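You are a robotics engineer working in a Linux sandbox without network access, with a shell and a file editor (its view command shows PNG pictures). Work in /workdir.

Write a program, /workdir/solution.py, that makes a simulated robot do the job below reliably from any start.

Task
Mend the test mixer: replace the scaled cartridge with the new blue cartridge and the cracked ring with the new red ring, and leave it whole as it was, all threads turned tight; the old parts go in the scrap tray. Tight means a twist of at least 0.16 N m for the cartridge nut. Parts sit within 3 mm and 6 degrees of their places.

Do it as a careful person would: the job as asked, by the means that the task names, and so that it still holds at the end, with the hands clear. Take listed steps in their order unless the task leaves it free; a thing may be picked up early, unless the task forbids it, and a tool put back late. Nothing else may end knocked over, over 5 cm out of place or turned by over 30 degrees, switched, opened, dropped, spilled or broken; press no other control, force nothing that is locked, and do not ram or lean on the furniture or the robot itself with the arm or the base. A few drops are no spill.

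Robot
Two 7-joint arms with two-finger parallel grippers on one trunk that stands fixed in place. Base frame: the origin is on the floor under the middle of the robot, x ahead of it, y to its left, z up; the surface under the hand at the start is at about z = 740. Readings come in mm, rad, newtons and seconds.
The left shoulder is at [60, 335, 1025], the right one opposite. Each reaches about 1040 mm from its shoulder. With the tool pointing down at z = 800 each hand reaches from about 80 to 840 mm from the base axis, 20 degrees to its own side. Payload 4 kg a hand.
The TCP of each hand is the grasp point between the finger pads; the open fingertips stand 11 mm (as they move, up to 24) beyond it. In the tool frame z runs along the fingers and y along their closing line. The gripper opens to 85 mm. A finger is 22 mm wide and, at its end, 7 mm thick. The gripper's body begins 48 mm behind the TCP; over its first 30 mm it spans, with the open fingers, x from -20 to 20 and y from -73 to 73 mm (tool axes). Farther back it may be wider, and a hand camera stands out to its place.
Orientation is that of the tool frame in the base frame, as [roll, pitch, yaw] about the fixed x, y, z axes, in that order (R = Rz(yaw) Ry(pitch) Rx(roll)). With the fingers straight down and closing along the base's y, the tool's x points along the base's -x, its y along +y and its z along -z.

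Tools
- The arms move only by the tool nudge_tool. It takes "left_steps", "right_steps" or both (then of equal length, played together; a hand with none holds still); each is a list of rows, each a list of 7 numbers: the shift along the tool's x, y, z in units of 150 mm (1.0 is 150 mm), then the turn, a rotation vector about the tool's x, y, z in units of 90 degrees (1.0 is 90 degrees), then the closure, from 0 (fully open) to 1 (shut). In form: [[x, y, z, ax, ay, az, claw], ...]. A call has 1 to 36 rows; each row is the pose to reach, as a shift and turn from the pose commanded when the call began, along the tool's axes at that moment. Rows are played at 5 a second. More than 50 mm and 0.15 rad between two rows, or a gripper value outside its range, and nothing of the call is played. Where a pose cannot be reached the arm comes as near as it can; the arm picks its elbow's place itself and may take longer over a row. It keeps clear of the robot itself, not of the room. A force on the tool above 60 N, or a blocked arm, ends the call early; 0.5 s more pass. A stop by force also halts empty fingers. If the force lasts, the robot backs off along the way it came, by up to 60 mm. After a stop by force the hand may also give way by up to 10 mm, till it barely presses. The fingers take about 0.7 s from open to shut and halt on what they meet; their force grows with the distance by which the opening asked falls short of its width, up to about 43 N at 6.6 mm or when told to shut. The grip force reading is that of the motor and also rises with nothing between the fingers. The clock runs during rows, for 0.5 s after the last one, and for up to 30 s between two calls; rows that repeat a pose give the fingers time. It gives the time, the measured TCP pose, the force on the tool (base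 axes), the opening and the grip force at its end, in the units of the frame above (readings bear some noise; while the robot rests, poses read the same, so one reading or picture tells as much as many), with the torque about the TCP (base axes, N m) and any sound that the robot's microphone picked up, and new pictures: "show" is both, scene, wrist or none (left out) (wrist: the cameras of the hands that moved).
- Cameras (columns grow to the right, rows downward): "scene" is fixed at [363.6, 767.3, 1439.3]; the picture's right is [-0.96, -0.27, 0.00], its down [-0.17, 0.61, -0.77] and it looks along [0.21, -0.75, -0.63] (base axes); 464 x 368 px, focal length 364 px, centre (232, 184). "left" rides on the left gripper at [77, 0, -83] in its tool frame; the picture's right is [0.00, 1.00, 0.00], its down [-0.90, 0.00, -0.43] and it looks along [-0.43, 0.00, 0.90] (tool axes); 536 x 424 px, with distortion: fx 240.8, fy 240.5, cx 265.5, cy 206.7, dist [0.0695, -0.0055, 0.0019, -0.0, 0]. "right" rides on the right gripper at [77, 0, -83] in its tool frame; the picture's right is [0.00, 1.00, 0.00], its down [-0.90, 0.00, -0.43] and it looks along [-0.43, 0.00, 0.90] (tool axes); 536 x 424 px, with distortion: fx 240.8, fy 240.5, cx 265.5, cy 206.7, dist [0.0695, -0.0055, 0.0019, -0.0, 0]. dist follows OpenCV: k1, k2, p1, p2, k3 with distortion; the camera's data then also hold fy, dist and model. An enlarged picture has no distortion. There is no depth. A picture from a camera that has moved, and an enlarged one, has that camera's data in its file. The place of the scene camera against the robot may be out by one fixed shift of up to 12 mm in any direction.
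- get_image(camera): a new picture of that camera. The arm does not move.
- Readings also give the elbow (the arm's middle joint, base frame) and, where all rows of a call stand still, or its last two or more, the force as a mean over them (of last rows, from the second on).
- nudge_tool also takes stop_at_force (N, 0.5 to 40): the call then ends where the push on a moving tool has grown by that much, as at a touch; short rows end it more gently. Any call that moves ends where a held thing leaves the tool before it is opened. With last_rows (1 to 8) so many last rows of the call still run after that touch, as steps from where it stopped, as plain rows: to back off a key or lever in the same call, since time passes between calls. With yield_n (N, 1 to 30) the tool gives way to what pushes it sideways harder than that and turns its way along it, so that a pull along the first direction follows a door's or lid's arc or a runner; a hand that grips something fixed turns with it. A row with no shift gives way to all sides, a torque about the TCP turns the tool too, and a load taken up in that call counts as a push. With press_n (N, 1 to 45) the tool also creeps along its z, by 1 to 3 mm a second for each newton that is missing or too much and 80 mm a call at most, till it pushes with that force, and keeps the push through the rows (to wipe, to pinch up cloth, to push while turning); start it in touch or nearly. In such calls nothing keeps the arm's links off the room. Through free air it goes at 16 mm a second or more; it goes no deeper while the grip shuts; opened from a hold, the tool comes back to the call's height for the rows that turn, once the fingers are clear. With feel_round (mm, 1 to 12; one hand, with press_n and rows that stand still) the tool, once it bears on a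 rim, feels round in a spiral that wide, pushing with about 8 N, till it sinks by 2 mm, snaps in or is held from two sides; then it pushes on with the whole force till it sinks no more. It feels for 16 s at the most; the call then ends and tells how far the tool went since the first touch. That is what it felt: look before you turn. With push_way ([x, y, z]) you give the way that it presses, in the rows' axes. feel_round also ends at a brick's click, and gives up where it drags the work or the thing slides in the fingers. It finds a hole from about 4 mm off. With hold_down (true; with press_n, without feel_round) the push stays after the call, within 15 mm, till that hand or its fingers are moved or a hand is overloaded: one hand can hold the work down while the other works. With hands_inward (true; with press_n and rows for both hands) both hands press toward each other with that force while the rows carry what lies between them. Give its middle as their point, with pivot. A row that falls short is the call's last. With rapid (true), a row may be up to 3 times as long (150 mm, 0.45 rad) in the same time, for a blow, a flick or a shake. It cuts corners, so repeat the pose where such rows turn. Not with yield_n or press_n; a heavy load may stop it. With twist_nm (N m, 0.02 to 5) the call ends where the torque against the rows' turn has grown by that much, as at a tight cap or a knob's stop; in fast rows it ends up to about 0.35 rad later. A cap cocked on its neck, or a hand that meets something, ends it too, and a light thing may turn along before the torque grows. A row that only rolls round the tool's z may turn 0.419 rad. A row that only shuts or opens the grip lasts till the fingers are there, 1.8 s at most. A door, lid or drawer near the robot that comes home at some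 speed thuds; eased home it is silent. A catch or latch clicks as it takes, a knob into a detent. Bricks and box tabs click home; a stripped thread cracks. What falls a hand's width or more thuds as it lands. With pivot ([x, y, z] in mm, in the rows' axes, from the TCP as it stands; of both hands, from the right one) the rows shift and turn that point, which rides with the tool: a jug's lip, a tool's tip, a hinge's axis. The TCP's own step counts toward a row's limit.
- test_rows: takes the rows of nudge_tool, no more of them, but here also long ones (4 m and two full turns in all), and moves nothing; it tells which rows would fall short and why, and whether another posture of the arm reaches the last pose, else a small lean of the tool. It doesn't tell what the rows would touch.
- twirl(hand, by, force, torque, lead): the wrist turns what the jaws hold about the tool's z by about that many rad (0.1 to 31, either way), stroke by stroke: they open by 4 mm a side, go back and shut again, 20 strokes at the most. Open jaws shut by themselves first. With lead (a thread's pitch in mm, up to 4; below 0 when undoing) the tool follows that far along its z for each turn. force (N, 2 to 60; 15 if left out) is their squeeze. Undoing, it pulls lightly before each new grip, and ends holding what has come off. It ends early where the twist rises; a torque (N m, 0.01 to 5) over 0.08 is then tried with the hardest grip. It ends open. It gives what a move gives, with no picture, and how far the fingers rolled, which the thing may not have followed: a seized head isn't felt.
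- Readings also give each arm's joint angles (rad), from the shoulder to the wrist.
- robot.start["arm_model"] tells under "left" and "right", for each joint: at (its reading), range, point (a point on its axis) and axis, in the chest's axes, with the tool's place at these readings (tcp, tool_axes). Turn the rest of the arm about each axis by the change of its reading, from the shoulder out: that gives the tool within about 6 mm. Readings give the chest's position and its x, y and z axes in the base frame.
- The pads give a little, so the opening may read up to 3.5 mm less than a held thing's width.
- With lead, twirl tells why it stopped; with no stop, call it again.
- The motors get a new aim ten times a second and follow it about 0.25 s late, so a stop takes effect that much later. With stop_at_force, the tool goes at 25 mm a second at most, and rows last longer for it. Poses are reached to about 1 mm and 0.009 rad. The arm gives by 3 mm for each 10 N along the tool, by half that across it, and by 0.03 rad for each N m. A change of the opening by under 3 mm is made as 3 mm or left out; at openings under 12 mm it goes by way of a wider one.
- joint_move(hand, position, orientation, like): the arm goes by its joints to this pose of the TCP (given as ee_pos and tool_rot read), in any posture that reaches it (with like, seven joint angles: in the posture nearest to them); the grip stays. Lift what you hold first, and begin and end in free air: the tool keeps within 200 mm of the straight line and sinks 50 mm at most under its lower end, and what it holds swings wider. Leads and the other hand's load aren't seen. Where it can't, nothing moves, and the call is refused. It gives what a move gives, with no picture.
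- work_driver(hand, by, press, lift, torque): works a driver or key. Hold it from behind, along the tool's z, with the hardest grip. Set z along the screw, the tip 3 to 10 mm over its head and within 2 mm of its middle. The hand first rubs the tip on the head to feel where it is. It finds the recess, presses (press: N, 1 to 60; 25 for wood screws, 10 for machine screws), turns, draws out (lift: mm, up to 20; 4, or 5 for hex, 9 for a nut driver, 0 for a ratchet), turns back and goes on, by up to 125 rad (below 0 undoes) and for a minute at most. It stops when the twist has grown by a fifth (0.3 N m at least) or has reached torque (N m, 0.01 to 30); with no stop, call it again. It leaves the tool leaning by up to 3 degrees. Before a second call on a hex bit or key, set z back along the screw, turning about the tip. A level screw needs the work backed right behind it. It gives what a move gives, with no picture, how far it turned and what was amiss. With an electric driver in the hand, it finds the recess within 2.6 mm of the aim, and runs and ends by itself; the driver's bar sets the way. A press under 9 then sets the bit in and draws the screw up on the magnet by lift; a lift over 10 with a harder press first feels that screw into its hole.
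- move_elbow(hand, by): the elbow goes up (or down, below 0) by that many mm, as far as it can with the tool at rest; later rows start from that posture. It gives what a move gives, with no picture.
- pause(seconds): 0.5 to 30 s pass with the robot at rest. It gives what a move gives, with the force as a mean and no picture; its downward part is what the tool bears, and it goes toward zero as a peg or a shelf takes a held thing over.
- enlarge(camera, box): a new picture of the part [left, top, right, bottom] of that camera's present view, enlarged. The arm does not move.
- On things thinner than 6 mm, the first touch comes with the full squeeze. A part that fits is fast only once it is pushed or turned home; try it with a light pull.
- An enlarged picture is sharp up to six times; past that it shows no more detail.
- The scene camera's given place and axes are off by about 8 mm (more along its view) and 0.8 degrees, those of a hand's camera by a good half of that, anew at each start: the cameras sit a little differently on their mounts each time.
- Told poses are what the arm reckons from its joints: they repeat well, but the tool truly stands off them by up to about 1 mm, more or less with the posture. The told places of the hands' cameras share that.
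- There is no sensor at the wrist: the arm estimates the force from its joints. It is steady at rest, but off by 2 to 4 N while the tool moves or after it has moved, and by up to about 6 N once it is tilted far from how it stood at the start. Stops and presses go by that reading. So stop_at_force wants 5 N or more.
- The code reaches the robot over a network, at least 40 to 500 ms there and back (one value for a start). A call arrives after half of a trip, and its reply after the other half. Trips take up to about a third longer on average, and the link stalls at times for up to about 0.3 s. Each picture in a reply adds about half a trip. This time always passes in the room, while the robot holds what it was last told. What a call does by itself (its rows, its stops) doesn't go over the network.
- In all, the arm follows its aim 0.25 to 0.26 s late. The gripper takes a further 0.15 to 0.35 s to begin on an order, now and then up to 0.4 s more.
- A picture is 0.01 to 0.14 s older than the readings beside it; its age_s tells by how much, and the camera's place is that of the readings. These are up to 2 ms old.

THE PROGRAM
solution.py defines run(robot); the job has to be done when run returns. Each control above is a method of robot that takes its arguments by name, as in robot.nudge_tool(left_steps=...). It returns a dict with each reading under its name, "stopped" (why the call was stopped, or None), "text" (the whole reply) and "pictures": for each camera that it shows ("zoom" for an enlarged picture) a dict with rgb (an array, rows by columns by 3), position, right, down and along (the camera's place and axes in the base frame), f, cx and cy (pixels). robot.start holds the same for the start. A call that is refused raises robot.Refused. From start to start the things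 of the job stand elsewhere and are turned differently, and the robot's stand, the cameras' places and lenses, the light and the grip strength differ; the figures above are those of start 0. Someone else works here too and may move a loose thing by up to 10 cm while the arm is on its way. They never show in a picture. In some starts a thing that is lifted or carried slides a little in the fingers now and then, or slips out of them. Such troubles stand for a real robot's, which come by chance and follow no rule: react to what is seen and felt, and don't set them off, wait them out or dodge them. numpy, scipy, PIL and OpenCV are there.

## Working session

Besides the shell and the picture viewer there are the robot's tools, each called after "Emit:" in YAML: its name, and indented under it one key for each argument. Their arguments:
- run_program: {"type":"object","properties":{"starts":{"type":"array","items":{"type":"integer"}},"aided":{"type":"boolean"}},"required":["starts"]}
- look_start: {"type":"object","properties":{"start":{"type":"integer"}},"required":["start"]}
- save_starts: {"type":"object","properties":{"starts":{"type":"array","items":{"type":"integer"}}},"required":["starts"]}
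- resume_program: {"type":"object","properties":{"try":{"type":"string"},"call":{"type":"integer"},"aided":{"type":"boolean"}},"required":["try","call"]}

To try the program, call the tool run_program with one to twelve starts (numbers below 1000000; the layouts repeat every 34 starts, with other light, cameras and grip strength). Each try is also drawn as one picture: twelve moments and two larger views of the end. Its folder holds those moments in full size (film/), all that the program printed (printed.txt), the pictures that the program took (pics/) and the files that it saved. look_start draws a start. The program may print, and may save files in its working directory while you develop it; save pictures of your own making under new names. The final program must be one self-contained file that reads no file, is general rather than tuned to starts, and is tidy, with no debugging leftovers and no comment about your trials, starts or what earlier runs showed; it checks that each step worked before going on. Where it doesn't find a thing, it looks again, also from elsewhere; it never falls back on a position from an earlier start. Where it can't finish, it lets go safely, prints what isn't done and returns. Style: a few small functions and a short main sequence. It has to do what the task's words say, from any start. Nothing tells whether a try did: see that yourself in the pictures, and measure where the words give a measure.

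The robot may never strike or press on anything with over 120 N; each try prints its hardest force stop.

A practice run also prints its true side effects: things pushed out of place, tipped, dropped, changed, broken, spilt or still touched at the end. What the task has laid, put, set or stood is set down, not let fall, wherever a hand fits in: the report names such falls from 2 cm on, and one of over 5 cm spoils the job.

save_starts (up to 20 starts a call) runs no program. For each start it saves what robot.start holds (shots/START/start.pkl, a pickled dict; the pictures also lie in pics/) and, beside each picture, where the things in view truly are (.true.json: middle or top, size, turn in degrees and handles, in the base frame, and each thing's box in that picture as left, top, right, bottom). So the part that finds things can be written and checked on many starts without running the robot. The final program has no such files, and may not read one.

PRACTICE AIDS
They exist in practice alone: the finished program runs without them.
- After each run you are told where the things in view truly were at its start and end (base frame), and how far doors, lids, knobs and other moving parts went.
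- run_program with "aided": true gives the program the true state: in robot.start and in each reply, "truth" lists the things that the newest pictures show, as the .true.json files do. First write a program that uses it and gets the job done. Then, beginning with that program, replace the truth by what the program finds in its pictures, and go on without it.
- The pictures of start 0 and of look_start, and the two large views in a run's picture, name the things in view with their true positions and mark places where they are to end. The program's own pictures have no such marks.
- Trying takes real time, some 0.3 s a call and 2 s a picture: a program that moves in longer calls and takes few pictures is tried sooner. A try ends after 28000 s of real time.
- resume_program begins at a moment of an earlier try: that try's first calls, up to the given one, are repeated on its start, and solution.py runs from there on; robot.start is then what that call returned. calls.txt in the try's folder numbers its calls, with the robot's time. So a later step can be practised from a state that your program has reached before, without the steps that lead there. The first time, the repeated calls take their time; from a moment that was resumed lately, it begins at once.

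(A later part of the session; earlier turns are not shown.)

```bash
cd /workdir; ls; ls dev; wc -l dev/p*.py; cat dev/build.sh; cat dev/p1_parts.py
```

```text
dev
pics
runs
shots
solution.py
start0
build.sh
dims.py
dims2.py
e1.py
e2.py
harness.py
lib.py
mont.py
old
p1_parts.py
p2_see.py
p3_hand.py
p4_bench.py
p5_job.py
vw.py
x1.py
x2.py
x3.py
  243 dev/p1_parts.py
  165 dev/p2_see.py
  186 dev/p3_hand.py
  159 dev/p4_bench.py
  440 dev/p5_job.py
 1193 total
#!/bin/bash
cd /workdir
if [ "$1" = final ]; then cat dev/p[1-5]_*.py > solution.py; else cat dev/p[1-5]_*.py dev/harness.py $1 > solution.py; fi
python3 -c "import ast;ast.parse(open('solution.py').read())" && python3 -m pyflakes solution.py 2>/dev/null | head; wc -l solution.py
"""Mend the test mixer: take it apart, swap its cartridge and ring, and build it up again.

Lengths are in mm and angles in rad, in the base frame unless told otherwise. A pose is a
position and a rotation matrix. A thing's pose is the middle of its foot, with z along its axis.
"""
import itertools
from collections import namedtuple

import cv2
import numpy as np
from scipy.optimize import least_squares
from scipy.spatial.transform import Rotation

Pose = namedtuple("Pose", "p R")
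UP = np.array([0.0, 0.0, 1.0])
DOWN = np.diag([-1.0, 1.0, -1.0])  # the tool's axes with the fingers straight down
TABLE = 740.0
TIGHT = 0.4  # N m, for the cartridge nut
PITCH = 1.5  # of its thread
THREAD = 6 * np.pi  # the nut's way from the first touch till it is tight
ROLLS = (0.7, 2.0, 3.3, 1.3)  # how the hands like to be turned at the first try of a step, and at further ones


class Trouble(Exception):
    """A step did not work out."""


# ---------------------------------------------------------------- geometry

def turn(vector):
    return Rotation.from_rotvec(vector).as_matrix()


def yawed(angle):
    return turn(UP * angle)


def tipped(angle, by):
    """The axes of a thing whose top is tipped toward a heading."""
    return yawed(angle) @ turn([0, by, 0])


def heading(vector):
    return np.arctan2(vector[1], vector[0])


def nearest_angle(angle, to):
    return to + (angle - to + np.pi) % (2 * np.pi) - np.pi


def lifted(pose, by):
    return Pose(pose.p + UP * by, pose.R)


def place(pose, points):
    """Points given in a pose's own frame, in the outer frame."""
    return np.asarray(points, float) @ pose.R.T + pose.p


def compose(outer, inner):
    return Pose(place(outer, inner.p), outer.R @ inner.R)


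def invert(pose):
    return Pose(-pose.R.T @ pose.p, pose.R.T)


def gap(a, b):
    """The distance and the angle between two poses."""
    return np.linalg.norm(a.p - b.p), Rotation.from_matrix(a.R.T @ b.R).magnitude()


def apart(a, b):
    """The level distance between two poses."""
    return np.linalg.norm((a.p - b.p)[:2])


def slant(pose):
    """The angle between a pose's z axis and the vertical."""
    return np.arccos(np.clip(pose.R[2, 2], -1, 1))


def lattice(*axes):
    return np.stack(np.meshgrid(*axes, indexing="ij"), -1).reshape(-1, len(axes)).astype(float)


def circle(radius, z, count):
    a = np.arange(count) * 2 * np.pi / count
    return np.c_[radius * np.cos(a), radius * np.sin(a), np.full(count, float(z))]


def line(a, b):
    """Points from one place to another, and their tangents."""
    points = np.linspace(a, b, int(np.linalg.norm(b - a) / 2.5) + 2)
    return points, np.tile(b - a, (len(points), 1))


def fingertip(width):
    """How far the fingertips stand beyond the TCP at an opening."""
    return np.interp(width, [20, 35, 45, 56, 70, 85], [24.4, 23.2, 22.0, 20.2, 16.5, 11.1])


# ---------------------------------------------------------------- the things

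class Part:
    """A turned part of the mixer.

    outline: (radius, height) of its outer edges, from the foot up; holes: the radii of the holes
    in its foot and top; patch: (radius, height) of a circle that shows its colour; tips: how far
    over its foot the fingertips go; pinch: the height of the middle of the pads' touch; seat: its
    foot's height over the body's shoulder when fitted; mouth: that height where its close fit
    begins; clear: where it is free of the mixer; push: the force that sends it home.
    """
    TILTS = (0.0, np.pi / 2, np.pi)  # at which it can be put down

    def __init__(self, name, colour, outline, holes, patch, tips=0, pinch=0, seat=0, mouth=0, clear=74, push=0):
        self.name, self.colour, self.outline = name, colour, np.array(outline, float)
        self.holes, self.patch, self.tips, self.pinch = holes, circle(*patch, 24), tips, pinch
        self.seat, self.mouth, self.clear, self.push = seat, mouth, clear, push
        self.radius, self.height = self.outline.max(0)
        self.solids = [np.vstack([circle(r, z, 16) for r, z in [(outline[0][0], 0)] + outline])]  # convex pieces
        self.middle = UP * np.mean([z for r, z in outline if r == self.radius])  # of its widest section
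        self.pose, self.lost = None, False

    def strokes(self, eye):
        """Points on the edges that may show from an eye, and their tangents; all in the part's frame."""
        rims = [*self.outline] + [(r, z) for r, z in zip(self.holes, self.outline[[0, -1], 1]) if r]
        strokes = [(rim, np.cross(UP, rim)) for rim in (circle(r, z, int(10 + 2.5 * r)) for r, z in rims)]
        for (r, low), (r_above, high) in zip(self.outline, self.outline[1:]):
            if r == r_above and np.hypot(*eye[:2]) > r:
                for a in heading(eye) + np.array([-1, 1]) * np.arccos(r / np.hypot(*eye[:2])):
                    strokes.append(line(*lattice([r * np.cos(a)], [r * np.sin(a)], [low + 1.5, high - 1.5])))
        return strokes

    def hides(self, points):
        r, heights = self.outline.T
        wall = np.interp(points[..., 2], heights + np.arange(len(r)) * 1e-6, r, left=0, right=0)
        return np.hypot(points[..., 0], points[..., 1]) < wall - 0.25

    def attitudes(self):
        """The ways in which the part can rest: upright, upside down or on its side."""
        sides = [tipped(a, np.pi / 2) for a in np.arange(0, 6.2, np.pi / 12) if self.height > self.radius]
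        return [np.eye(3)] + [DOWN] * (self.holes[0] != self.holes[1]) + sides

    def resting(self, spot, R):
        """The part's pose when it rests in an attitude with its middle over a spot."""
        return Pose(spot - np.r_[(R @ self.middle)[:2], (np.vstack(self.solids) @ R[2]).min()], R)

    def turns(self, pose, count=24):
        """Some poses that count as the same as one."""
        return [Pose(pose.p, pose.R @ yawed(2 * np.pi * k / count)) for k in range(count)]

    def grips(self, leans):
        """The ways to hold the part, as its poses in the tool frame."""
        for lean in leans:
            R, tip = turn([0, lean, 0]) @ DOWN, fingertip(2 * self.radius)
            if abs(lean) > 0.5:
                yield Pose(UP * (tip - 7) - R @ self.middle, R)
            else:
                beyond = (self.pinch - self.tips - 11 * abs(np.sin(lean))) / np.cos(lean)
                yield Pose(UP * (tip - beyond) - R @ (UP * self.pinch), R)


class Lever(Part):
    """A hub with a handle along its x, a red and a blue dot on top, and a socket underneath."""
    DOTS = np.array([[4.0, -7.5, 25.0], [4.0, 7.5, 25.0]])
    TIP = np.array([95.0, 0.0, 16.0])
    TILTS = (0.0, 1.05, np.pi)

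    def __init__(self):
        super().__init__("lever", "chrome", [(26, 0), (26, 22), (24, 24.2)], (0, 0), (18, 24),
                         tips=3, pinch=13, seat=52, mouth=67.5, clear=76, push=25)
        self.solids.append(lattice(np.linspace(20, 95, 6), [-11, 11], [16, 24]))

    def strokes(self, eye):
        if eye[2] > 0:
            rim = circle(4, 0, 24)
            return super().strokes(eye) + [(rim + dot, np.cross(UP, rim)) for dot in self.DOTS]
        rim, handle = circle(6.2, 0, 30), [line(*lattice([26, 93], [y], [16.5])) for y in (-10.7, 10.7)]
        return super().strokes(eye) + handle + [(rim, np.cross(UP, rim))]

    def hides(self, points):
        return super().hides(points) | (np.abs(points - [58, 0, 20]) < [37, 10.5, 3.5]).all(-1)

    def attitudes(self):
        return [np.eye(3)] + [tipped(a, np.pi) for a in np.arange(0, 6.2, 0.1)]

    def turns(self, pose, count=1):
        return [pose]

    def grips(self, leans):
        for grip, yaw in itertools.product(super().grips(leans), (0, -0.3, 0.3, np.pi, np.pi - 0.3, np.pi + 0.3)):
            yield Pose(grip.p, grip.R @ yawed(yaw))


class Body(Part):
    """The mixer's body from its shoulder, with the spout along its x and the plate below."""
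    SHOULDER = 112.0  # over the table

    def __init__(self):
        super().__init__("mixer body", "brass", [(27.5, 0), (21.2, 0), (21.2, 12.8), (20, 14)], (0, 18.2), (19.2, 14))
        self.floor = lattice([-73, 73], [-73, 73], [20 - self.SHOULDER])
        self.solids += [np.vstack([circle(27.5, z, 16) for z in (self.floor[0, 2], 0)]), lattice([0, 120], [-17, 17], [-36, -18])]


class Tray(Part):
    """The scrap tray; the edges of its rim tell where it stands."""

    def __init__(self):
        super().__init__("scrap tray", "red", [(75, 0), (75, 35)], (0, 0), (50, 4), pinch=30)
        self.floor = lattice([-61, 61], [-56, 56], [4])
        self.rims = [np.array([[1, 1, 1], [-1, 1, 1], [-1, -1, 1], [1, -1, 1]]) * [x, y, 36.5] for x, y in ((65, 60), (61, 56))]
        self.solids = [np.vstack([rim[[k - 1, k]] for rim in self.rims]) for k in range(4)]

    def strokes(self, eye):
        return [line(rim[k - 1], rim[k]) for rim in self.rims for k in range(4)]

    def hides(self, points):
        return np.zeros(points.shape[:-1], bool)

    def attitudes(self):
        return [yawed(a) for a in np.arange(0, 3.1, np.pi / 36)]

    def resting(self, spot, R):
        return Pose(spot * [1, 1, 0] + UP * TABLE, R)


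def cartridge(name, colour):
    outline = [(17.5, 3), (17.5, 34), (16.6, 35.5), (11, 35.5), (11, 46.8), (9.9, 48.3), (4.5, 48.3), (4.5, 66.5), (3.1, 67.9)]
    return Part(name, colour, outline, (0, 0), (14, 30), tips=16, pinch=25, seat=0, mouth=14, clear=22, push=12)


def ring(name, colour):
    return Part(name, colour, [(16.9, 0.5), (16.9, 9.6)], (11.3, 11.3), (14, 9), tips=2, pinch=6, seat=38, mouth=48, push=10)


def nut():
    return Part("cartridge nut", "brass", [(24.6, 0), (24.6, 36)], (21.6, 11.5), (18, 32), tips=12, pinch=24, seat=2, mouth=14)


def shroud():
    return Part("shroud", "chrome", [(28, 0), (28, 49.1), (25.5, 52)], (25.5, 7.5), (17, 44),
                tips=19, pinch=35, seat=0, mouth=38, push=22)
```

```bash
cd /workdir; cat dev/p2_see.py
```

```text
# ---------------------------------------------------------------- pictures

STANDING = (5, 5, 1.5, 0.005, 0.005, 0.05)  # how far a guess may be out, along and about x, y and z
HELD = (3, 0.6, 4, 0.005, 0.08, 0.03)
ASKEW = (5, 5, 7, 0.16, 0.16, 0.16)


def camera_pose(picture):
    return Pose(np.array(picture["position"], float), np.c_[picture["right"], picture["down"], picture["along"]])


def corrected(camera, error):
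    return compose(camera, Pose(error[:3], turn(error[3:])))


def table_gains(rgb):
    """Gains that take a camera's colour cast out, from a picture that mostly shows the green table."""
    height, width = rgb.shape[:2]
    return np.array([95, 120, 98]) / np.median(rgb[height // 7:height * 3 // 5, width // 5:-width // 5], (0, 1))


class View:
    """An enlarged (so undistorted) picture of a hand's camera, with the mount's error taken out."""

    def __init__(self, picture, hand):
        self.rgb = (picture["rgb"] * hand.gains).astype(np.float32)
        self.f, self.centre = picture["f"], np.array([picture["cx"], picture["cy"]])
        self.told = camera_pose(picture)
        self.camera = corrected(self.told, hand.error)
        self.tool, self.width, self.load, self.grip = hand.pose, hand.width, hand.part, hand.grip
        self.fields = {}

    def project(self, points):
        d = (points - self.camera.p) @ self.camera.R
        return d[..., :2] / np.maximum(d[..., 2:], 1.0) * self.f + self.centre

    def sample(self, image, points):
        """An image's values at a table of points; 0 outside the picture."""
        return cv2.remap(image, self.project(points).astype(np.float32), None, cv2.INTER_LINEAR)

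    def shows(self, points):
        """Which points lie in the picture, and neither behind the fingers nor behind what they hold."""
        pixels = self.project(points)
        inside = ((pixels > 3) & (pixels < np.array(self.rgb.shape[1::-1]) - 4)).all(-1)
        eye = place(invert(self.tool), self.camera.p)
        rays = place(invert(self.tool), points) - eye
        tip, half = fingertip(self.width), self.width / 2
        for level in np.arange(-12, 13, 3.0):
            along = (level - eye[0]) / np.minimum(rays[..., 0], -1e-6)
            y, z = np.abs(eye[1] + along * rays[..., 1]), eye[2] + along * rays[..., 2]
            finger = (y > half - 0.7) & (y < half + 12 + np.clip(1.5 * (tip - 15 - z), 0, 60))
            inside &= ~((along < 1.02) & (z < tip + 1) & (finger | (z < -47)))
        if self.load:
            middle = place(self.grip, UP * self.load.height / 2) - eye
            size = np.hypot(self.load.radius, self.load.height / 2)
            miss = np.linalg.norm(np.cross(rays, middle), axis=-1) / np.linalg.norm(rays, axis=-1)
            inside &= (miss > size) | (np.linalg.norm(rays - middle, axis=-1) < size + 15)
        return inside

    def mask(self, colour):
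        """1 where the picture has a colour, else 0."""
        r, g, b = cv2.split(np.log(cv2.GaussianBlur(self.rgb, (0, 0), 0.9) + 2))
        r, b = r - g, b - g
        green = (r < -0.11) & (b < -0.07) & (b - r < 0.3) & (g > 3)
        red = (r > 0.42) & (b > -0.45 * r - 0.1)
        blue = (b - r > 0.35) & (b > 0.08)
        brass = (b < -0.42) & (r > 0) & ~red
        tan = (r - b > 0.2) & (r > 0.04) & ~red
        return {"green": green, "red": red, "blue": blue, "brass": brass, "tan": tan,
                "chrome": ~(red | blue | brass)}[colour].astype(np.float32)

    def blobs(self, colour, z, least, most):
        """The middles of a colour's patches at the height z whose areas lie in a range (mm²)."""
        _, _, stats, pixels = cv2.connectedComponentsWithStats(self.mask(colour).astype(np.uint8))
        rays = np.c_[(pixels[1:] - self.centre) / self.f, np.ones(len(pixels) - 1)] @ self.camera.R.T
        depth = (z - self.camera.p[2]) / np.minimum(rays[:, 2], -1e-6)
        area = stats[1:, cv2.CC_STAT_AREA] * (depth / self.f) ** 2 / np.linalg.norm(rays, axis=1)
        return (self.camera.p + rays * depth[:, None])[(area > least) & (area < most)]

    def dot_pairs(self, z):
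        """The pairs of a red and a blue dot, as on the lever, at the height z."""
        pairs = itertools.product(self.blobs("red", z, 12, 90), self.blobs("blue", z, 12, 90))
        return [np.array(pair) for pair in pairs if 11 < np.linalg.norm(pair[0] - pair[1]) < 19]

    def edge_field(self, blur):
        """The strength of edges at a blur (pixels), as a vector at twice their normal's angle."""
        blur = round(max(blur, 1.0), 1)
        if blur not in self.fields:
            image = cv2.GaussianBlur(np.sqrt(self.rgb), (0, 0), blur)
            gx, gy = (cv2.Sobel(image, cv2.CV_32F, *axis) * blur / 8 for axis in ((1, 0), (0, 1)))
            xx, xy, yy = (gx * gx).sum(2), (gx * gy).sum(2), (gy * gy).sum(2)
            size = np.sqrt(xx + yy) + 1e-6
            self.fields[blur] = np.dstack([xx - yy, 2 * xy]) / (size * (size + 0.2))[..., None]
        return self.fields[blur]


def visible_edges(view, part, pose):
    """Points on the edges that a part shows in a view, and their tangents, in the part's frame."""
    eye = place(invert(pose), view.camera.p)
    points, tangents = map(np.vstack, zip(*part.strokes(eye)))
    rays = (eye - points) / np.linalg.norm(eye - points, axis=1, keepdims=True)
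    hidden = part.hides(points[:, None] + rays[:, None] * np.arange(1.0, 70, 1.5)[:, None]).any(1)
    keep = ~hidden & view.shows(place(pose, points))
    return points[keep], tangents[keep] / np.linalg.norm(tangents[keep], axis=1, keepdims=True)


def edge_scores(view, part, pose, trials, blur):
    """How well (0 to 1) the edges that a part shows at a pose match a picture, at a row of poses near it."""
    points, tangents = visible_edges(view, part, pose)
    if len(points) < 40:
        return np.zeros(len(trials.p))
    along = view.project(place(pose, points + 0.1 * tangents)) - view.project(place(pose, points))
    double = 2 * np.arctan2(along[:, 0], -along[:, 1])
    field = view.edge_field(blur * view.f / np.linalg.norm(view.camera.p - place(pose, UP * part.pinch)))
    edges = view.sample(field, points @ trials.R.swapaxes(-1, -2) + trials.p[:, None])
    return (edges[..., 0] * np.cos(double) + edges[..., 1] * np.sin(double)).mean(1)


def match(view, part, guess, spread, axes):
    """The best score of a part near a guess, and its pose there; 0 unless its colour shows too.

    spread: how far the guess may be out along and about the given axes. The search draws poses
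    at random, and narrows down on the best of them while the picture gets sharper.
    """
    pivot, spread = UP * part.pinch, np.array(spread, float) + 1e-6
    dice, mean, scatter = np.random.default_rng(0), np.zeros(6), np.eye(6)

    def poses(draws):
        R = turn((draws * spread)[..., 3:] @ axes.T) @ guess.R
        return Pose(place(guess, pivot) + (draws * spread)[..., :3] @ axes.T - R @ pivot, R)

    for blur in (1.6, 1.1, 0.8, 0.55, 0.55, 0.4, 0.4, 0.28, 0.28, 0.2, 0.2, 0.2, 0.2):
        draws = dice.multivariate_normal(mean, scatter, 2500 if blur > 1 else 500)
        scores = edge_scores(view, part, poses(mean), poses(draws), blur)
        best = np.argsort(0.002 * (draws ** 2).sum(1) - scores)[:25]
        shift, mean = draws[best] - mean, np.average(draws[best], 0, np.arange(25, 0, -1) ** 2)
        scatter = 0.8 * np.cov(draws[best].T) + 0.15 * shift.T @ shift / 25 + 0.1 * scatter
    patch = place(poses(mean), part.patch)
    coloured = view.sample(view.mask(part.colour), patch[None])[0][view.shows(patch)]
    return scores[best[0]] * (coloured.sum() > 0.35 * len(coloured)), poses(mean)


def recognise(view, part, guesses, spread=STANDING, axes=np.eye(3)):
    """A part's best score and pose near some guesses; that it is askew is believed only if it matches much better."""
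    matches = [(0.0, None)]
    for guess in guesses:
        score, pose = match(view, part, guess, ASKEW, axes)
        matches += [match(view, part, guess, spread, axes), (score - 0.06, pose)]
    return max(matches, key=lambda option: option[0])


def likely_poses(view, part, spots):
    """Where among some spots a part most likely rests: the best few poses at each of the best few places."""
    tiles, places = np.round(spots[:, :2] / 60), []
    for tile in np.unique(tiles, axis=0):
        group, options = spots[(tiles == tile).all(1)], []
        for R in part.attitudes():
            trials = part.resting(group, R)
            scores = edge_scores(view, part, part.resting(group.mean(0), R), trials, 2.0)
            options.append((scores.max(), Pose(trials.p[scores.argmax()], R)))
        places.append(sorted(options, key=lambda option: -option[0])[:3])
    places.sort(key=lambda options: -options[0][0])
    return [[pose for _, pose in options] for options in places[:3] if options[0][0] > 0.7 * places[0][0][0]]
```

```bash
cd /workdir; cat dev/p3_hand.py
```

```text
# ---------------------------------------------------------------- the hands

WRIST, UPPER_ARM, FOREARM, REACH = 309.5, 420.0, 315.0, 726.0
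FULL_WIDTH = 85.0


def hand_points(width):
    """Points on the hand's outside at an opening and on its camera's line of sight, in the tool frame."""
    half, tip = width / 2, fingertip(width)
    side = np.vstack([lattice([-11, -4, 4, 11], [half, half + 7], [tip]),
                      lattice([-11, 0, 11], [half + 14], [tip - 15]),
                      lattice([-20, 0, 20], [half + 10, half + 22, half + 34], [tip - 40]),
                      lattice([-22, 0, 22], [5, 25, 50, 75], [-46]),
                      lattice([-58, -40, -20, 0, 20, 40], [0, 25, 45], [-65, -120, -180]),
                      lattice([60, 80, 100], [0, 26], [-70, -120]),
                      lattice([60, 84], [25, 48], [-106, -180]),
                      lattice([-55, 0, 55], [0, 55], [-240, -WRIST]),
                      np.linspace([30, 8, -25], [70, 8, -70], 4)])
    return np.vstack([side, side * [1, -1, 1]])


class Hand:
    """One arm with its gripper and camera.

    Its orientations are told by a tilt (a rotation vector from straight down) and a roll (0 with
    the camera toward the shoulder). The last joint lets the roll run from about 0 to a full turn.
    """

    def __init__(self, robot, side):
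        self.robot, self.side, self.sign = robot, side, {"right": 1, "left": -1}[side]
        self.shoulder = np.array([60.0, -335.0 * self.sign, 1025.0])
        self.lens = robot.start["pictures"][side]
        self.gains = table_gains(self.lens["rgb"])
        self.error = np.zeros(6)  # of the camera's mount: shift and turn
        self.opening, self.part, self.grip = FULL_WIDTH, None, None  # grip: the held part's pose in the tool frame
        self.heard, self.favoured_roll = "", ROLLS[0]
        self.read(robot.start)
        self.mount = compose(invert(self.pose), camera_pose(self.lens))
        self.home, self.posture = self.posed([330, -430 * self.sign, 1080], np.zeros(3), 0.7), list(self.joints)

    def read(self, reply, asked=None):
        rotation = Rotation.from_euler("xyz", reply[f"{self.side}_tool_rot"])
        self.pose = Pose(np.array(reply[f"{self.side}_ee_pos"], float), rotation.as_matrix())
        self.width = reply[f"{self.side}_gripper_width"]
        self.joints = reply[f"{self.side}_joint angles"]
        self.stopped = reply["stopped"] or ""
        self.heard += str(reply.get("heard", ""))
        self.aim = self.pose  # the pose that the arm was last told to take, as far as it is known
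        if asked and not self.stopped and gap(asked, self.pose)[0] < 2 and gap(asked, self.pose)[1] < 0.02:
            slack = Rotation.from_matrix(self.pose.R @ asked.R.T).as_rotvec()
            self.aim = Pose(asked.p + 0.3 * (self.pose.p - asked.p), turn(0.3 * slack) @ asked.R)

    def posed(self, position, tilt, roll):
        yaw = heading(position - self.shoulder) - self.sign * roll
        return Pose(np.asarray(position, float), turn(tilt) @ yawed(yaw) @ DOWN)

    def angles(self, tool):
        """The tilt and roll of a pose of the tool."""
        axis = np.array([tool.R[1, 2], -tool.R[0, 2], 0.0])
        tilt = axis / max(np.linalg.norm(axis), 1e-9) * (np.pi - slant(tool))
        yaw = heading(turn(-tilt) @ -tool.R[:, 0])
        return tilt, self.sign * (heading(tool.p - self.shoulder) - yaw) % (2 * np.pi)

    def stretch(self, tool):
        """The way from the shoulder to the wrist."""
        return tool.p - WRIST * tool.R[:, 2] - self.shoulder

    def strain(self, tool):
        """How awkward a pose of the tool is; infinite where the arm can't take it."""
        way = self.stretch(tool)
        length = np.linalg.norm(way)
        tilt, roll = self.angles(tool)
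        if not 300 < length <= REACH or not 0.28 < roll < 2 * np.pi - 0.28:
            return np.inf
        bend = np.arccos((length ** 2 + FOREARM ** 2 - UPPER_ARM ** 2) / (2 * length * FOREARM))
        rise, bearing = np.arcsin(way[2] / length) - bend, heading(way)
        forearm = [np.cos(rise) * np.cos(bearing), np.cos(rise) * np.sin(bearing), np.sin(rise)]
        if np.arccos(forearm @ tool.R[:, 2]) > 2.0:
            return np.inf
        return 6 * np.linalg.norm(tilt) + 0.1 * abs(roll - self.favoured_roll) + length / REACH

    def within_reach(self, tool):
        """A pose of the tool, leant toward the shoulder as far as the arm's length asks for."""
        axis = np.cross(tool.p - self.shoulder, UP)
        for _ in range(80):
            if np.linalg.norm(self.stretch(tool)) > REACH:
                tool = Pose(tool.p, turn(0.01 * axis / np.linalg.norm(axis)) @ tool.R)
        return tool

    def path(self, goal, step):
        """Poses from the tool's own to a goal, rolling the way that the last joint allows."""
        (tilt, roll), (goal_tilt, goal_roll) = self.angles(self.aim), self.angles(goal)
        roll = nearest_angle(roll, np.pi - self.joints[6])
        if gap(self.aim, goal)[1] < 0.3:
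            goal_roll = nearest_angle(goal_roll, roll)
        elif not 0.25 < goal_roll < 2 * np.pi - 0.25:
            goal_roll = nearest_angle(goal_roll, np.clip(roll, 1, 2 * np.pi - 1))
        start, end = np.r_[self.aim.p, tilt, roll], np.r_[goal.p, goal_tilt, goal_roll]
        for count in itertools.count(max(1, int(np.ceil(np.linalg.norm(goal.p - self.aim.p) / step)))):
            poses = [self.within_reach(self.posed(s[:3], s[3:6], s[6])) for s in np.linspace(start, end, count + 1)[1:]]
            if count > 70 or all(gap(a, b)[1] < 0.13 for a, b in zip([self.aim] + poses, poses)):
                return poses

    def play(self, poses, **options):
        """Play poses as rows; tells whether the call ended early."""
        steps = [compose(invert(self.aim), pose) for pose in poses]
        rows = [[*(step.p / 150).tolist(), *(Rotation.from_matrix(step.R).as_rotvec() / (np.pi / 2)).tolist(),
                 float(1 - self.opening / FULL_WIDTH)] for step in steps]
        self.read(self.robot.nudge_tool(**{f"{self.side}_steps": rows}, **options), poses[-1])
        if self.part and ("held thing" in self.stopped or self.width < 2 * self.part.radius - 8):
            self.lose()
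        return bool(self.stopped)

    def lose(self):
        part, self.part = self.part, None
        part.pose, part.lost = compose(self.pose, self.grip), True
        raise Trouble(f"the {part.name} slipped out of the fingers")

    def glide(self, goal, step=40.0):
        """Go to a pose through free air."""
        for _ in range(2):
            poses = self.path(goal, step)
            for first in range(0, len(poses), 22):
                if self.play(poses[first:first + 22] + poses[-1:] * (first + 22 >= len(poses))):
                    raise Trouble(f"the {self.side} arm was stopped: {self.stopped}")
            if gap(self.pose, poses[-1])[0] < 5:
                return
        if gap(self.pose, poses[-1])[0] > 12:
            raise Trouble(f"the {self.side} arm fell short")

    def unwind(self):
        """Go home in the arm's first posture, which a wrist that has flipped over does not find by itself."""
        self.glide(lifted(self.aim, max(0, self.home.p[2] - self.pose.p[2])))
        orientation = Rotation.from_matrix(self.home.R).as_euler("xyz").tolist()
        self.read(self.robot.joint_move(hand=self.side, position=self.home.p.tolist(), orientation=orientation, like=self.posture))

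    def settle(self, goal):
        """Go to a pose nearby as exactly as the arm can."""
        for _ in range(2):
            shift, angle = gap(self.pose, goal)
            if shift > 0.8 or angle > 0.008:
                self.glide(goal, 15)

    def feel(self, goal, force=7.0):
        """Go slowly to a pose nearby; tells whether a touch ended the move."""
        return self.play(self.path(goal, max(2.5, gap(self.pose, goal)[0] / 30)), stop_at_force=force)

    def press(self, force, **options):
        """Push straight down with a force."""
        if not self.play([self.aim] * 6, press_n=force, push_way=(self.pose.R.T @ -UP).tolist(), **options):
            self.play([lifted(self.aim, 0.65 * force)])  # the arm's aim has crept down by that much

    def set_opening(self, width):
        self.opening = min(width, FULL_WIDTH)
        self.play([self.aim] * 2)

    def roll_to(self, last_joint):
        """Turn about the tool's z till the last joint stands at an angle; returns by how much."""
        by = self.sign * (self.joints[6] - last_joint)
        for _ in range(2):
            turns = np.linspace(0, by / 2, int(abs(by) / 0.76) + 2)[1:]
            if self.play([Pose(self.aim.p, self.aim.R @ yawed(angle)) for angle in turns]):
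                raise Trouble(f"the {self.side} hand was stopped: {self.stopped}")
        return by

    def twirl(self, **options):
        """Turn what the jaws hold; returns how far the fingers rolled."""
        reply = self.robot.twirl(hand=self.side, **options)
        self.read(reply)
        return reply["fingers rolled"]

    def look(self, point=None, radius=0.0):
        """A view of a point and what lies within a radius of it; without one, the camera's whole view."""
        size = np.array(self.lens["rgb"].shape[1::-1], float)
        half, middle = size / 2, size / 2
        if point is not None:
            d = place(invert(compose(self.pose, self.mount)), point) - self.error[:3]
            flat = d[:2] / max(d[2], 1.0)
            k1, k2 = self.lens.get("dist", (0, 0))[:2]
            bent = flat * (1 + k1 * (flat @ flat) + k2 * (flat @ flat) ** 2)
            half = size / size[1] * np.clip(self.lens["f"] * radius / max(d[2], 1.0), 36, size[1] / 2)
            middle = np.clip(self.lens["f"] * bent + [self.lens["cx"], self.lens["cy"]], half, size - half)
        reply = self.robot.enlarge(camera=self.side, box=[int(x) for x in np.r_[middle - half, middle + half]])
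        return View(reply["pictures"]["zoom"], self)
```

```bash
cd /workdir; cat dev/p4_bench.py
```

```text
# ---------------------------------------------------------------- the bench

PLAY = 20.0  # by which the fingers open wider than a part
LEANS = (0.0, 0.08, -0.08, 0.16, -0.16, 0.24, -0.24, 0.32, -0.32, 0.4, -0.4)
TUMBLES = [sign * lean for lean in (0.6, 0.75, 0.9, 1.3, 1.57, 1.85, 2.15, 2.35, 2.5, 2.8, 3.1) for sign in (1, -1)]
Plan = namedtuple("Plan", "hand grip start end")
CELL, CORNER, CELLS = 2.5, np.array([100.0, -800.0]), (420, 640)  # the map of the table


def tool_for(pose, grip):
    return compose(pose, invert(grip))


def cells(points):
    """The map's row and column for some points."""
    return np.clip(np.round((points[..., :2] - CORNER) / CELL), 0, np.array(CELLS) - 1).astype(np.int32)


def distance_to(mask):
    return np.minimum(cv2.distanceTransform((~mask).astype(np.uint8), cv2.DIST_L2, 5), 1000) * CELL


def widened(heights, by):
    size = 2 * round(by / CELL) + 1
    return cv2.dilate(heights, cv2.getStructuringElement(cv2.MORPH_ELLIPSE, (size, size)))


def height_map(solids):
    heights = np.zeros(CELLS, np.float32)
    for solid in sorted(solids, key=lambda points: points[:, 2].max()):
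        cv2.fillConvexPoly(heights, cv2.convexHull(cells(solid)[:, ::-1].copy()), solid[:, 2].max())
    return heights


def depth_in(heights, points):
    """How far the deepest of some points lies under a map of heights."""
    return (heights[tuple(cells(points).T)] - points[:, 2]).max()


class Bench:
    """What is known of the table and the things on it, and the ways of the hands between them."""

    def __init__(self, robot):
        self.hands = [Hand(robot, "right"), Hand(robot, "left")]
        self.body, self.tray, self.nut, self.shroud, self.lever = Body(), Tray(), nut(), shroud(), Lever()
        self.old_cartridge, self.new_cartridge = cartridge("scaled cartridge", "tan"), cartridge("blue cartridge", "blue")
        self.old_ring, self.new_ring = ring("cracked ring", "brass"), ring("red ring", "red")
        self.things = [self.body, self.old_cartridge, self.new_cartridge, self.nut, self.old_ring, self.new_ring,
                       self.shroud, self.lever, self.tray]
        self.grid = lattice(np.arange(CELLS[0]), np.arange(CELLS[1]), [0]).reshape(*CELLS, 3) * CELL + [*CORNER, TABLE]
        self.seen, self.bare = np.zeros(CELLS, bool), np.zeros(CELLS, bool)
        self.ground = np.full(CELLS, TABLE, np.float32)

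    def set_mixer(self, lever):
        """Place the whole mixer by its lever's pose."""
        self.body.pose = lifted(lever, -self.lever.seat)
        for part in (self.old_cartridge, self.nut, self.old_ring, self.shroud, self.lever):
            part.pose = self.seat_of(part)

    def seat_of(self, part):
        return lifted(self.body.pose, part.seat)

    def chart(self, view):
        """Note where the table is bare. What hides a large part of it, as the card does, counts as a steep ramp."""
        shown = view.shows(self.grid)
        self.seen |= shown
        self.bare |= shown & (view.sample(view.mask("green"), self.grid) > 0.5)
        hidden = ~self.bare & (self.grid[..., 0] > 400)
        bulky = hidden & self.seen & (distance_to(self.seen & (distance_to(~hidden) > 110)) < 150)
        self.ground = (TABLE + bulky * np.minimum(2 * CELL * np.cumsum(bulky, 0), 280)).astype(np.float32)

    def placed(self, without=()):
        """The things that rest at known places."""
        gone = [*without] + [hand.part for hand in self.hands]
        return [thing for thing in self.things if thing.pose and not thing.lost and thing not in gone]

    def solids(self, without=()):
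        return [place(thing.pose, solid) for thing in self.placed(without) for solid in thing.solids]

    def heights(self, without=()):
        """A map of how high things stand on the table."""
        return np.max([self.ground, self.floors()[..., 2], height_map(self.solids(without))], 0).astype(np.float32)

    def floors(self):
        """The map's points on what a part can come to rest on: the table, the mixer's plate and the tray."""
        floors = height_map(place(thing.pose, thing.floor) for thing in (self.body, self.tray) if thing.pose)
        return np.dstack([self.grid[..., :2], np.maximum(floors, TABLE)])

    def on_mixer(self, pose):
        return apart(pose, self.body.pose) < 30 and pose.p[2] > self.body.pose.p[2] - 10

    def in_tray(self, part):
        return (np.abs(place(compose(invert(self.tray.pose), part.pose), part.middle)) < [55, 50, 35]).all()

    def rise(self, part, pose):
        """How far a part goes straight up from a pose before it is free."""
        return part.clear - part.seat if self.on_mixer(pose) else 40.0

    def stances(self, hand, part, grips, spots, slack=1.5):
        """For each grip, the best way to hold a part at one of some poses: its cost, and that pose."""
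        fitted = [thing for thing in self.things[1:] if thing.pose and self.on_mixer(thing.pose) and self.on_mixer(spots[0])]
        heights = self.heights(without=[part] + fitted)
        margins = [(widened(heights, margin), price) for margin, price in ((2, np.inf), (8, 3), (16, 1), (28, 0.3))]
        points, rise = hand_points(2 * part.radius + PLAY), self.rise(part, spots[0])
        for grip in grips:
            best = np.inf, None
            for spot in spots:
                tool = tool_for(spot, grip)
                cost = (hand.strain(tool) + hand.strain(lifted(tool, rise))) / 2
                if cost < best[0]:
                    cost += sum(price for margin, price in margins if depth_in(margin, place(tool, points)) > slack)
                    best = min(best, (cost, spot), key=lambda option: option[0])
            yield best

    def plan(self, part, goals, hands=None):
        """The best hand and grip to take a part to one of some poses, and the tool's pose at both ends; or None."""
        screwing = part is self.nut and (self.on_mixer(part.pose) or self.on_mixer(goals[0]))
        grips = list(part.grips(TUMBLES if slant(part.pose) > 0.5 else [0.0] if screwing else LEANS))
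        options = []
        for hand in hands or self.hands:
            starts, ends = (self.stances(hand, part, grips, poses) for poses in (part.turns(part.pose), goals))
            options += [(first + last, hand, grip, start, end) for grip, (first, start), (last, end) in zip(grips, starts, ends)]
        cost, hand, grip, start, end = min(options, key=lambda option: option[0])
        return Plan(hand, grip, tool_for(start, grip), tool_for(end, grip)) if cost < np.inf else None

    def travel(self, hand, goal):
        """Go up, across and down to a pose, clear of all things; the other hand makes room first."""
        for other in self.hands:
            if abs(other.joints[4]) > 2 and not other.part:
                other.unwind()
            if other is not hand and apart(other.pose, other.home) > 30:
                self.cross(other, other.home)
        self.cross(hand, hand.within_reach(goal))

    def cross(self, hand, goal):
        points = np.vstack([hand_points(hand.width)] + [place(hand.grip, solid) for solid in (hand.part.solids if hand.part else ())])
        heights = np.maximum(widened(self.heights(), 20) + 12, TABLE + 78)
        level = max(tool.p[2] + depth_in(heights, place(tool, points)) for tool in [hand.pose] + hand.path(goal, 12))
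        if level > hand.pose.p[2] + 3:
            hand.glide(lifted(hand.aim, level - hand.aim.p[2]))
        if level > goal.p[2] + 3:
            hand.glide(lifted(goal, level - goal.p[2]))
        hand.glide(goal)

    def free_poses(self, hand, part, tilt):
        """Good poses for a part on the bare table: with room round them, near the mixer, and handy for a hand."""
        room = distance_to(~self.bare | (self.heights() > TABLE + 1))[::8, ::8]
        room -= max(np.hypot(*solid[:, :2].T).max() for solid in part.solids)
        spots = self.grid[::8, ::8][room > 20]
        worth = (np.minimum(room[room > 20], 90) - 0.15 * np.linalg.norm(spots - self.body.pose.p, axis=-1)
                 - 0.5 * np.maximum(np.abs(np.linalg.norm((spots - hand.shoulder)[:, :2], axis=-1) - 500) - 100, 0))
        spots = spots[np.argsort(-worth)[:40:8]]
        if not len(spots):
            raise Trouble(f"there is no room for the {part.name}")
        angles, spins = ((-1.6, -0.8, 0.8, 1.6), 2) if tilt else (np.arange(12) * np.pi / 6, 1)
        return [pose for spot in spots for angle in angles
                for pose in part.turns(part.resting(spot, tipped(heading(hand.shoulder - spot) + angle, tilt)), spins)]
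```

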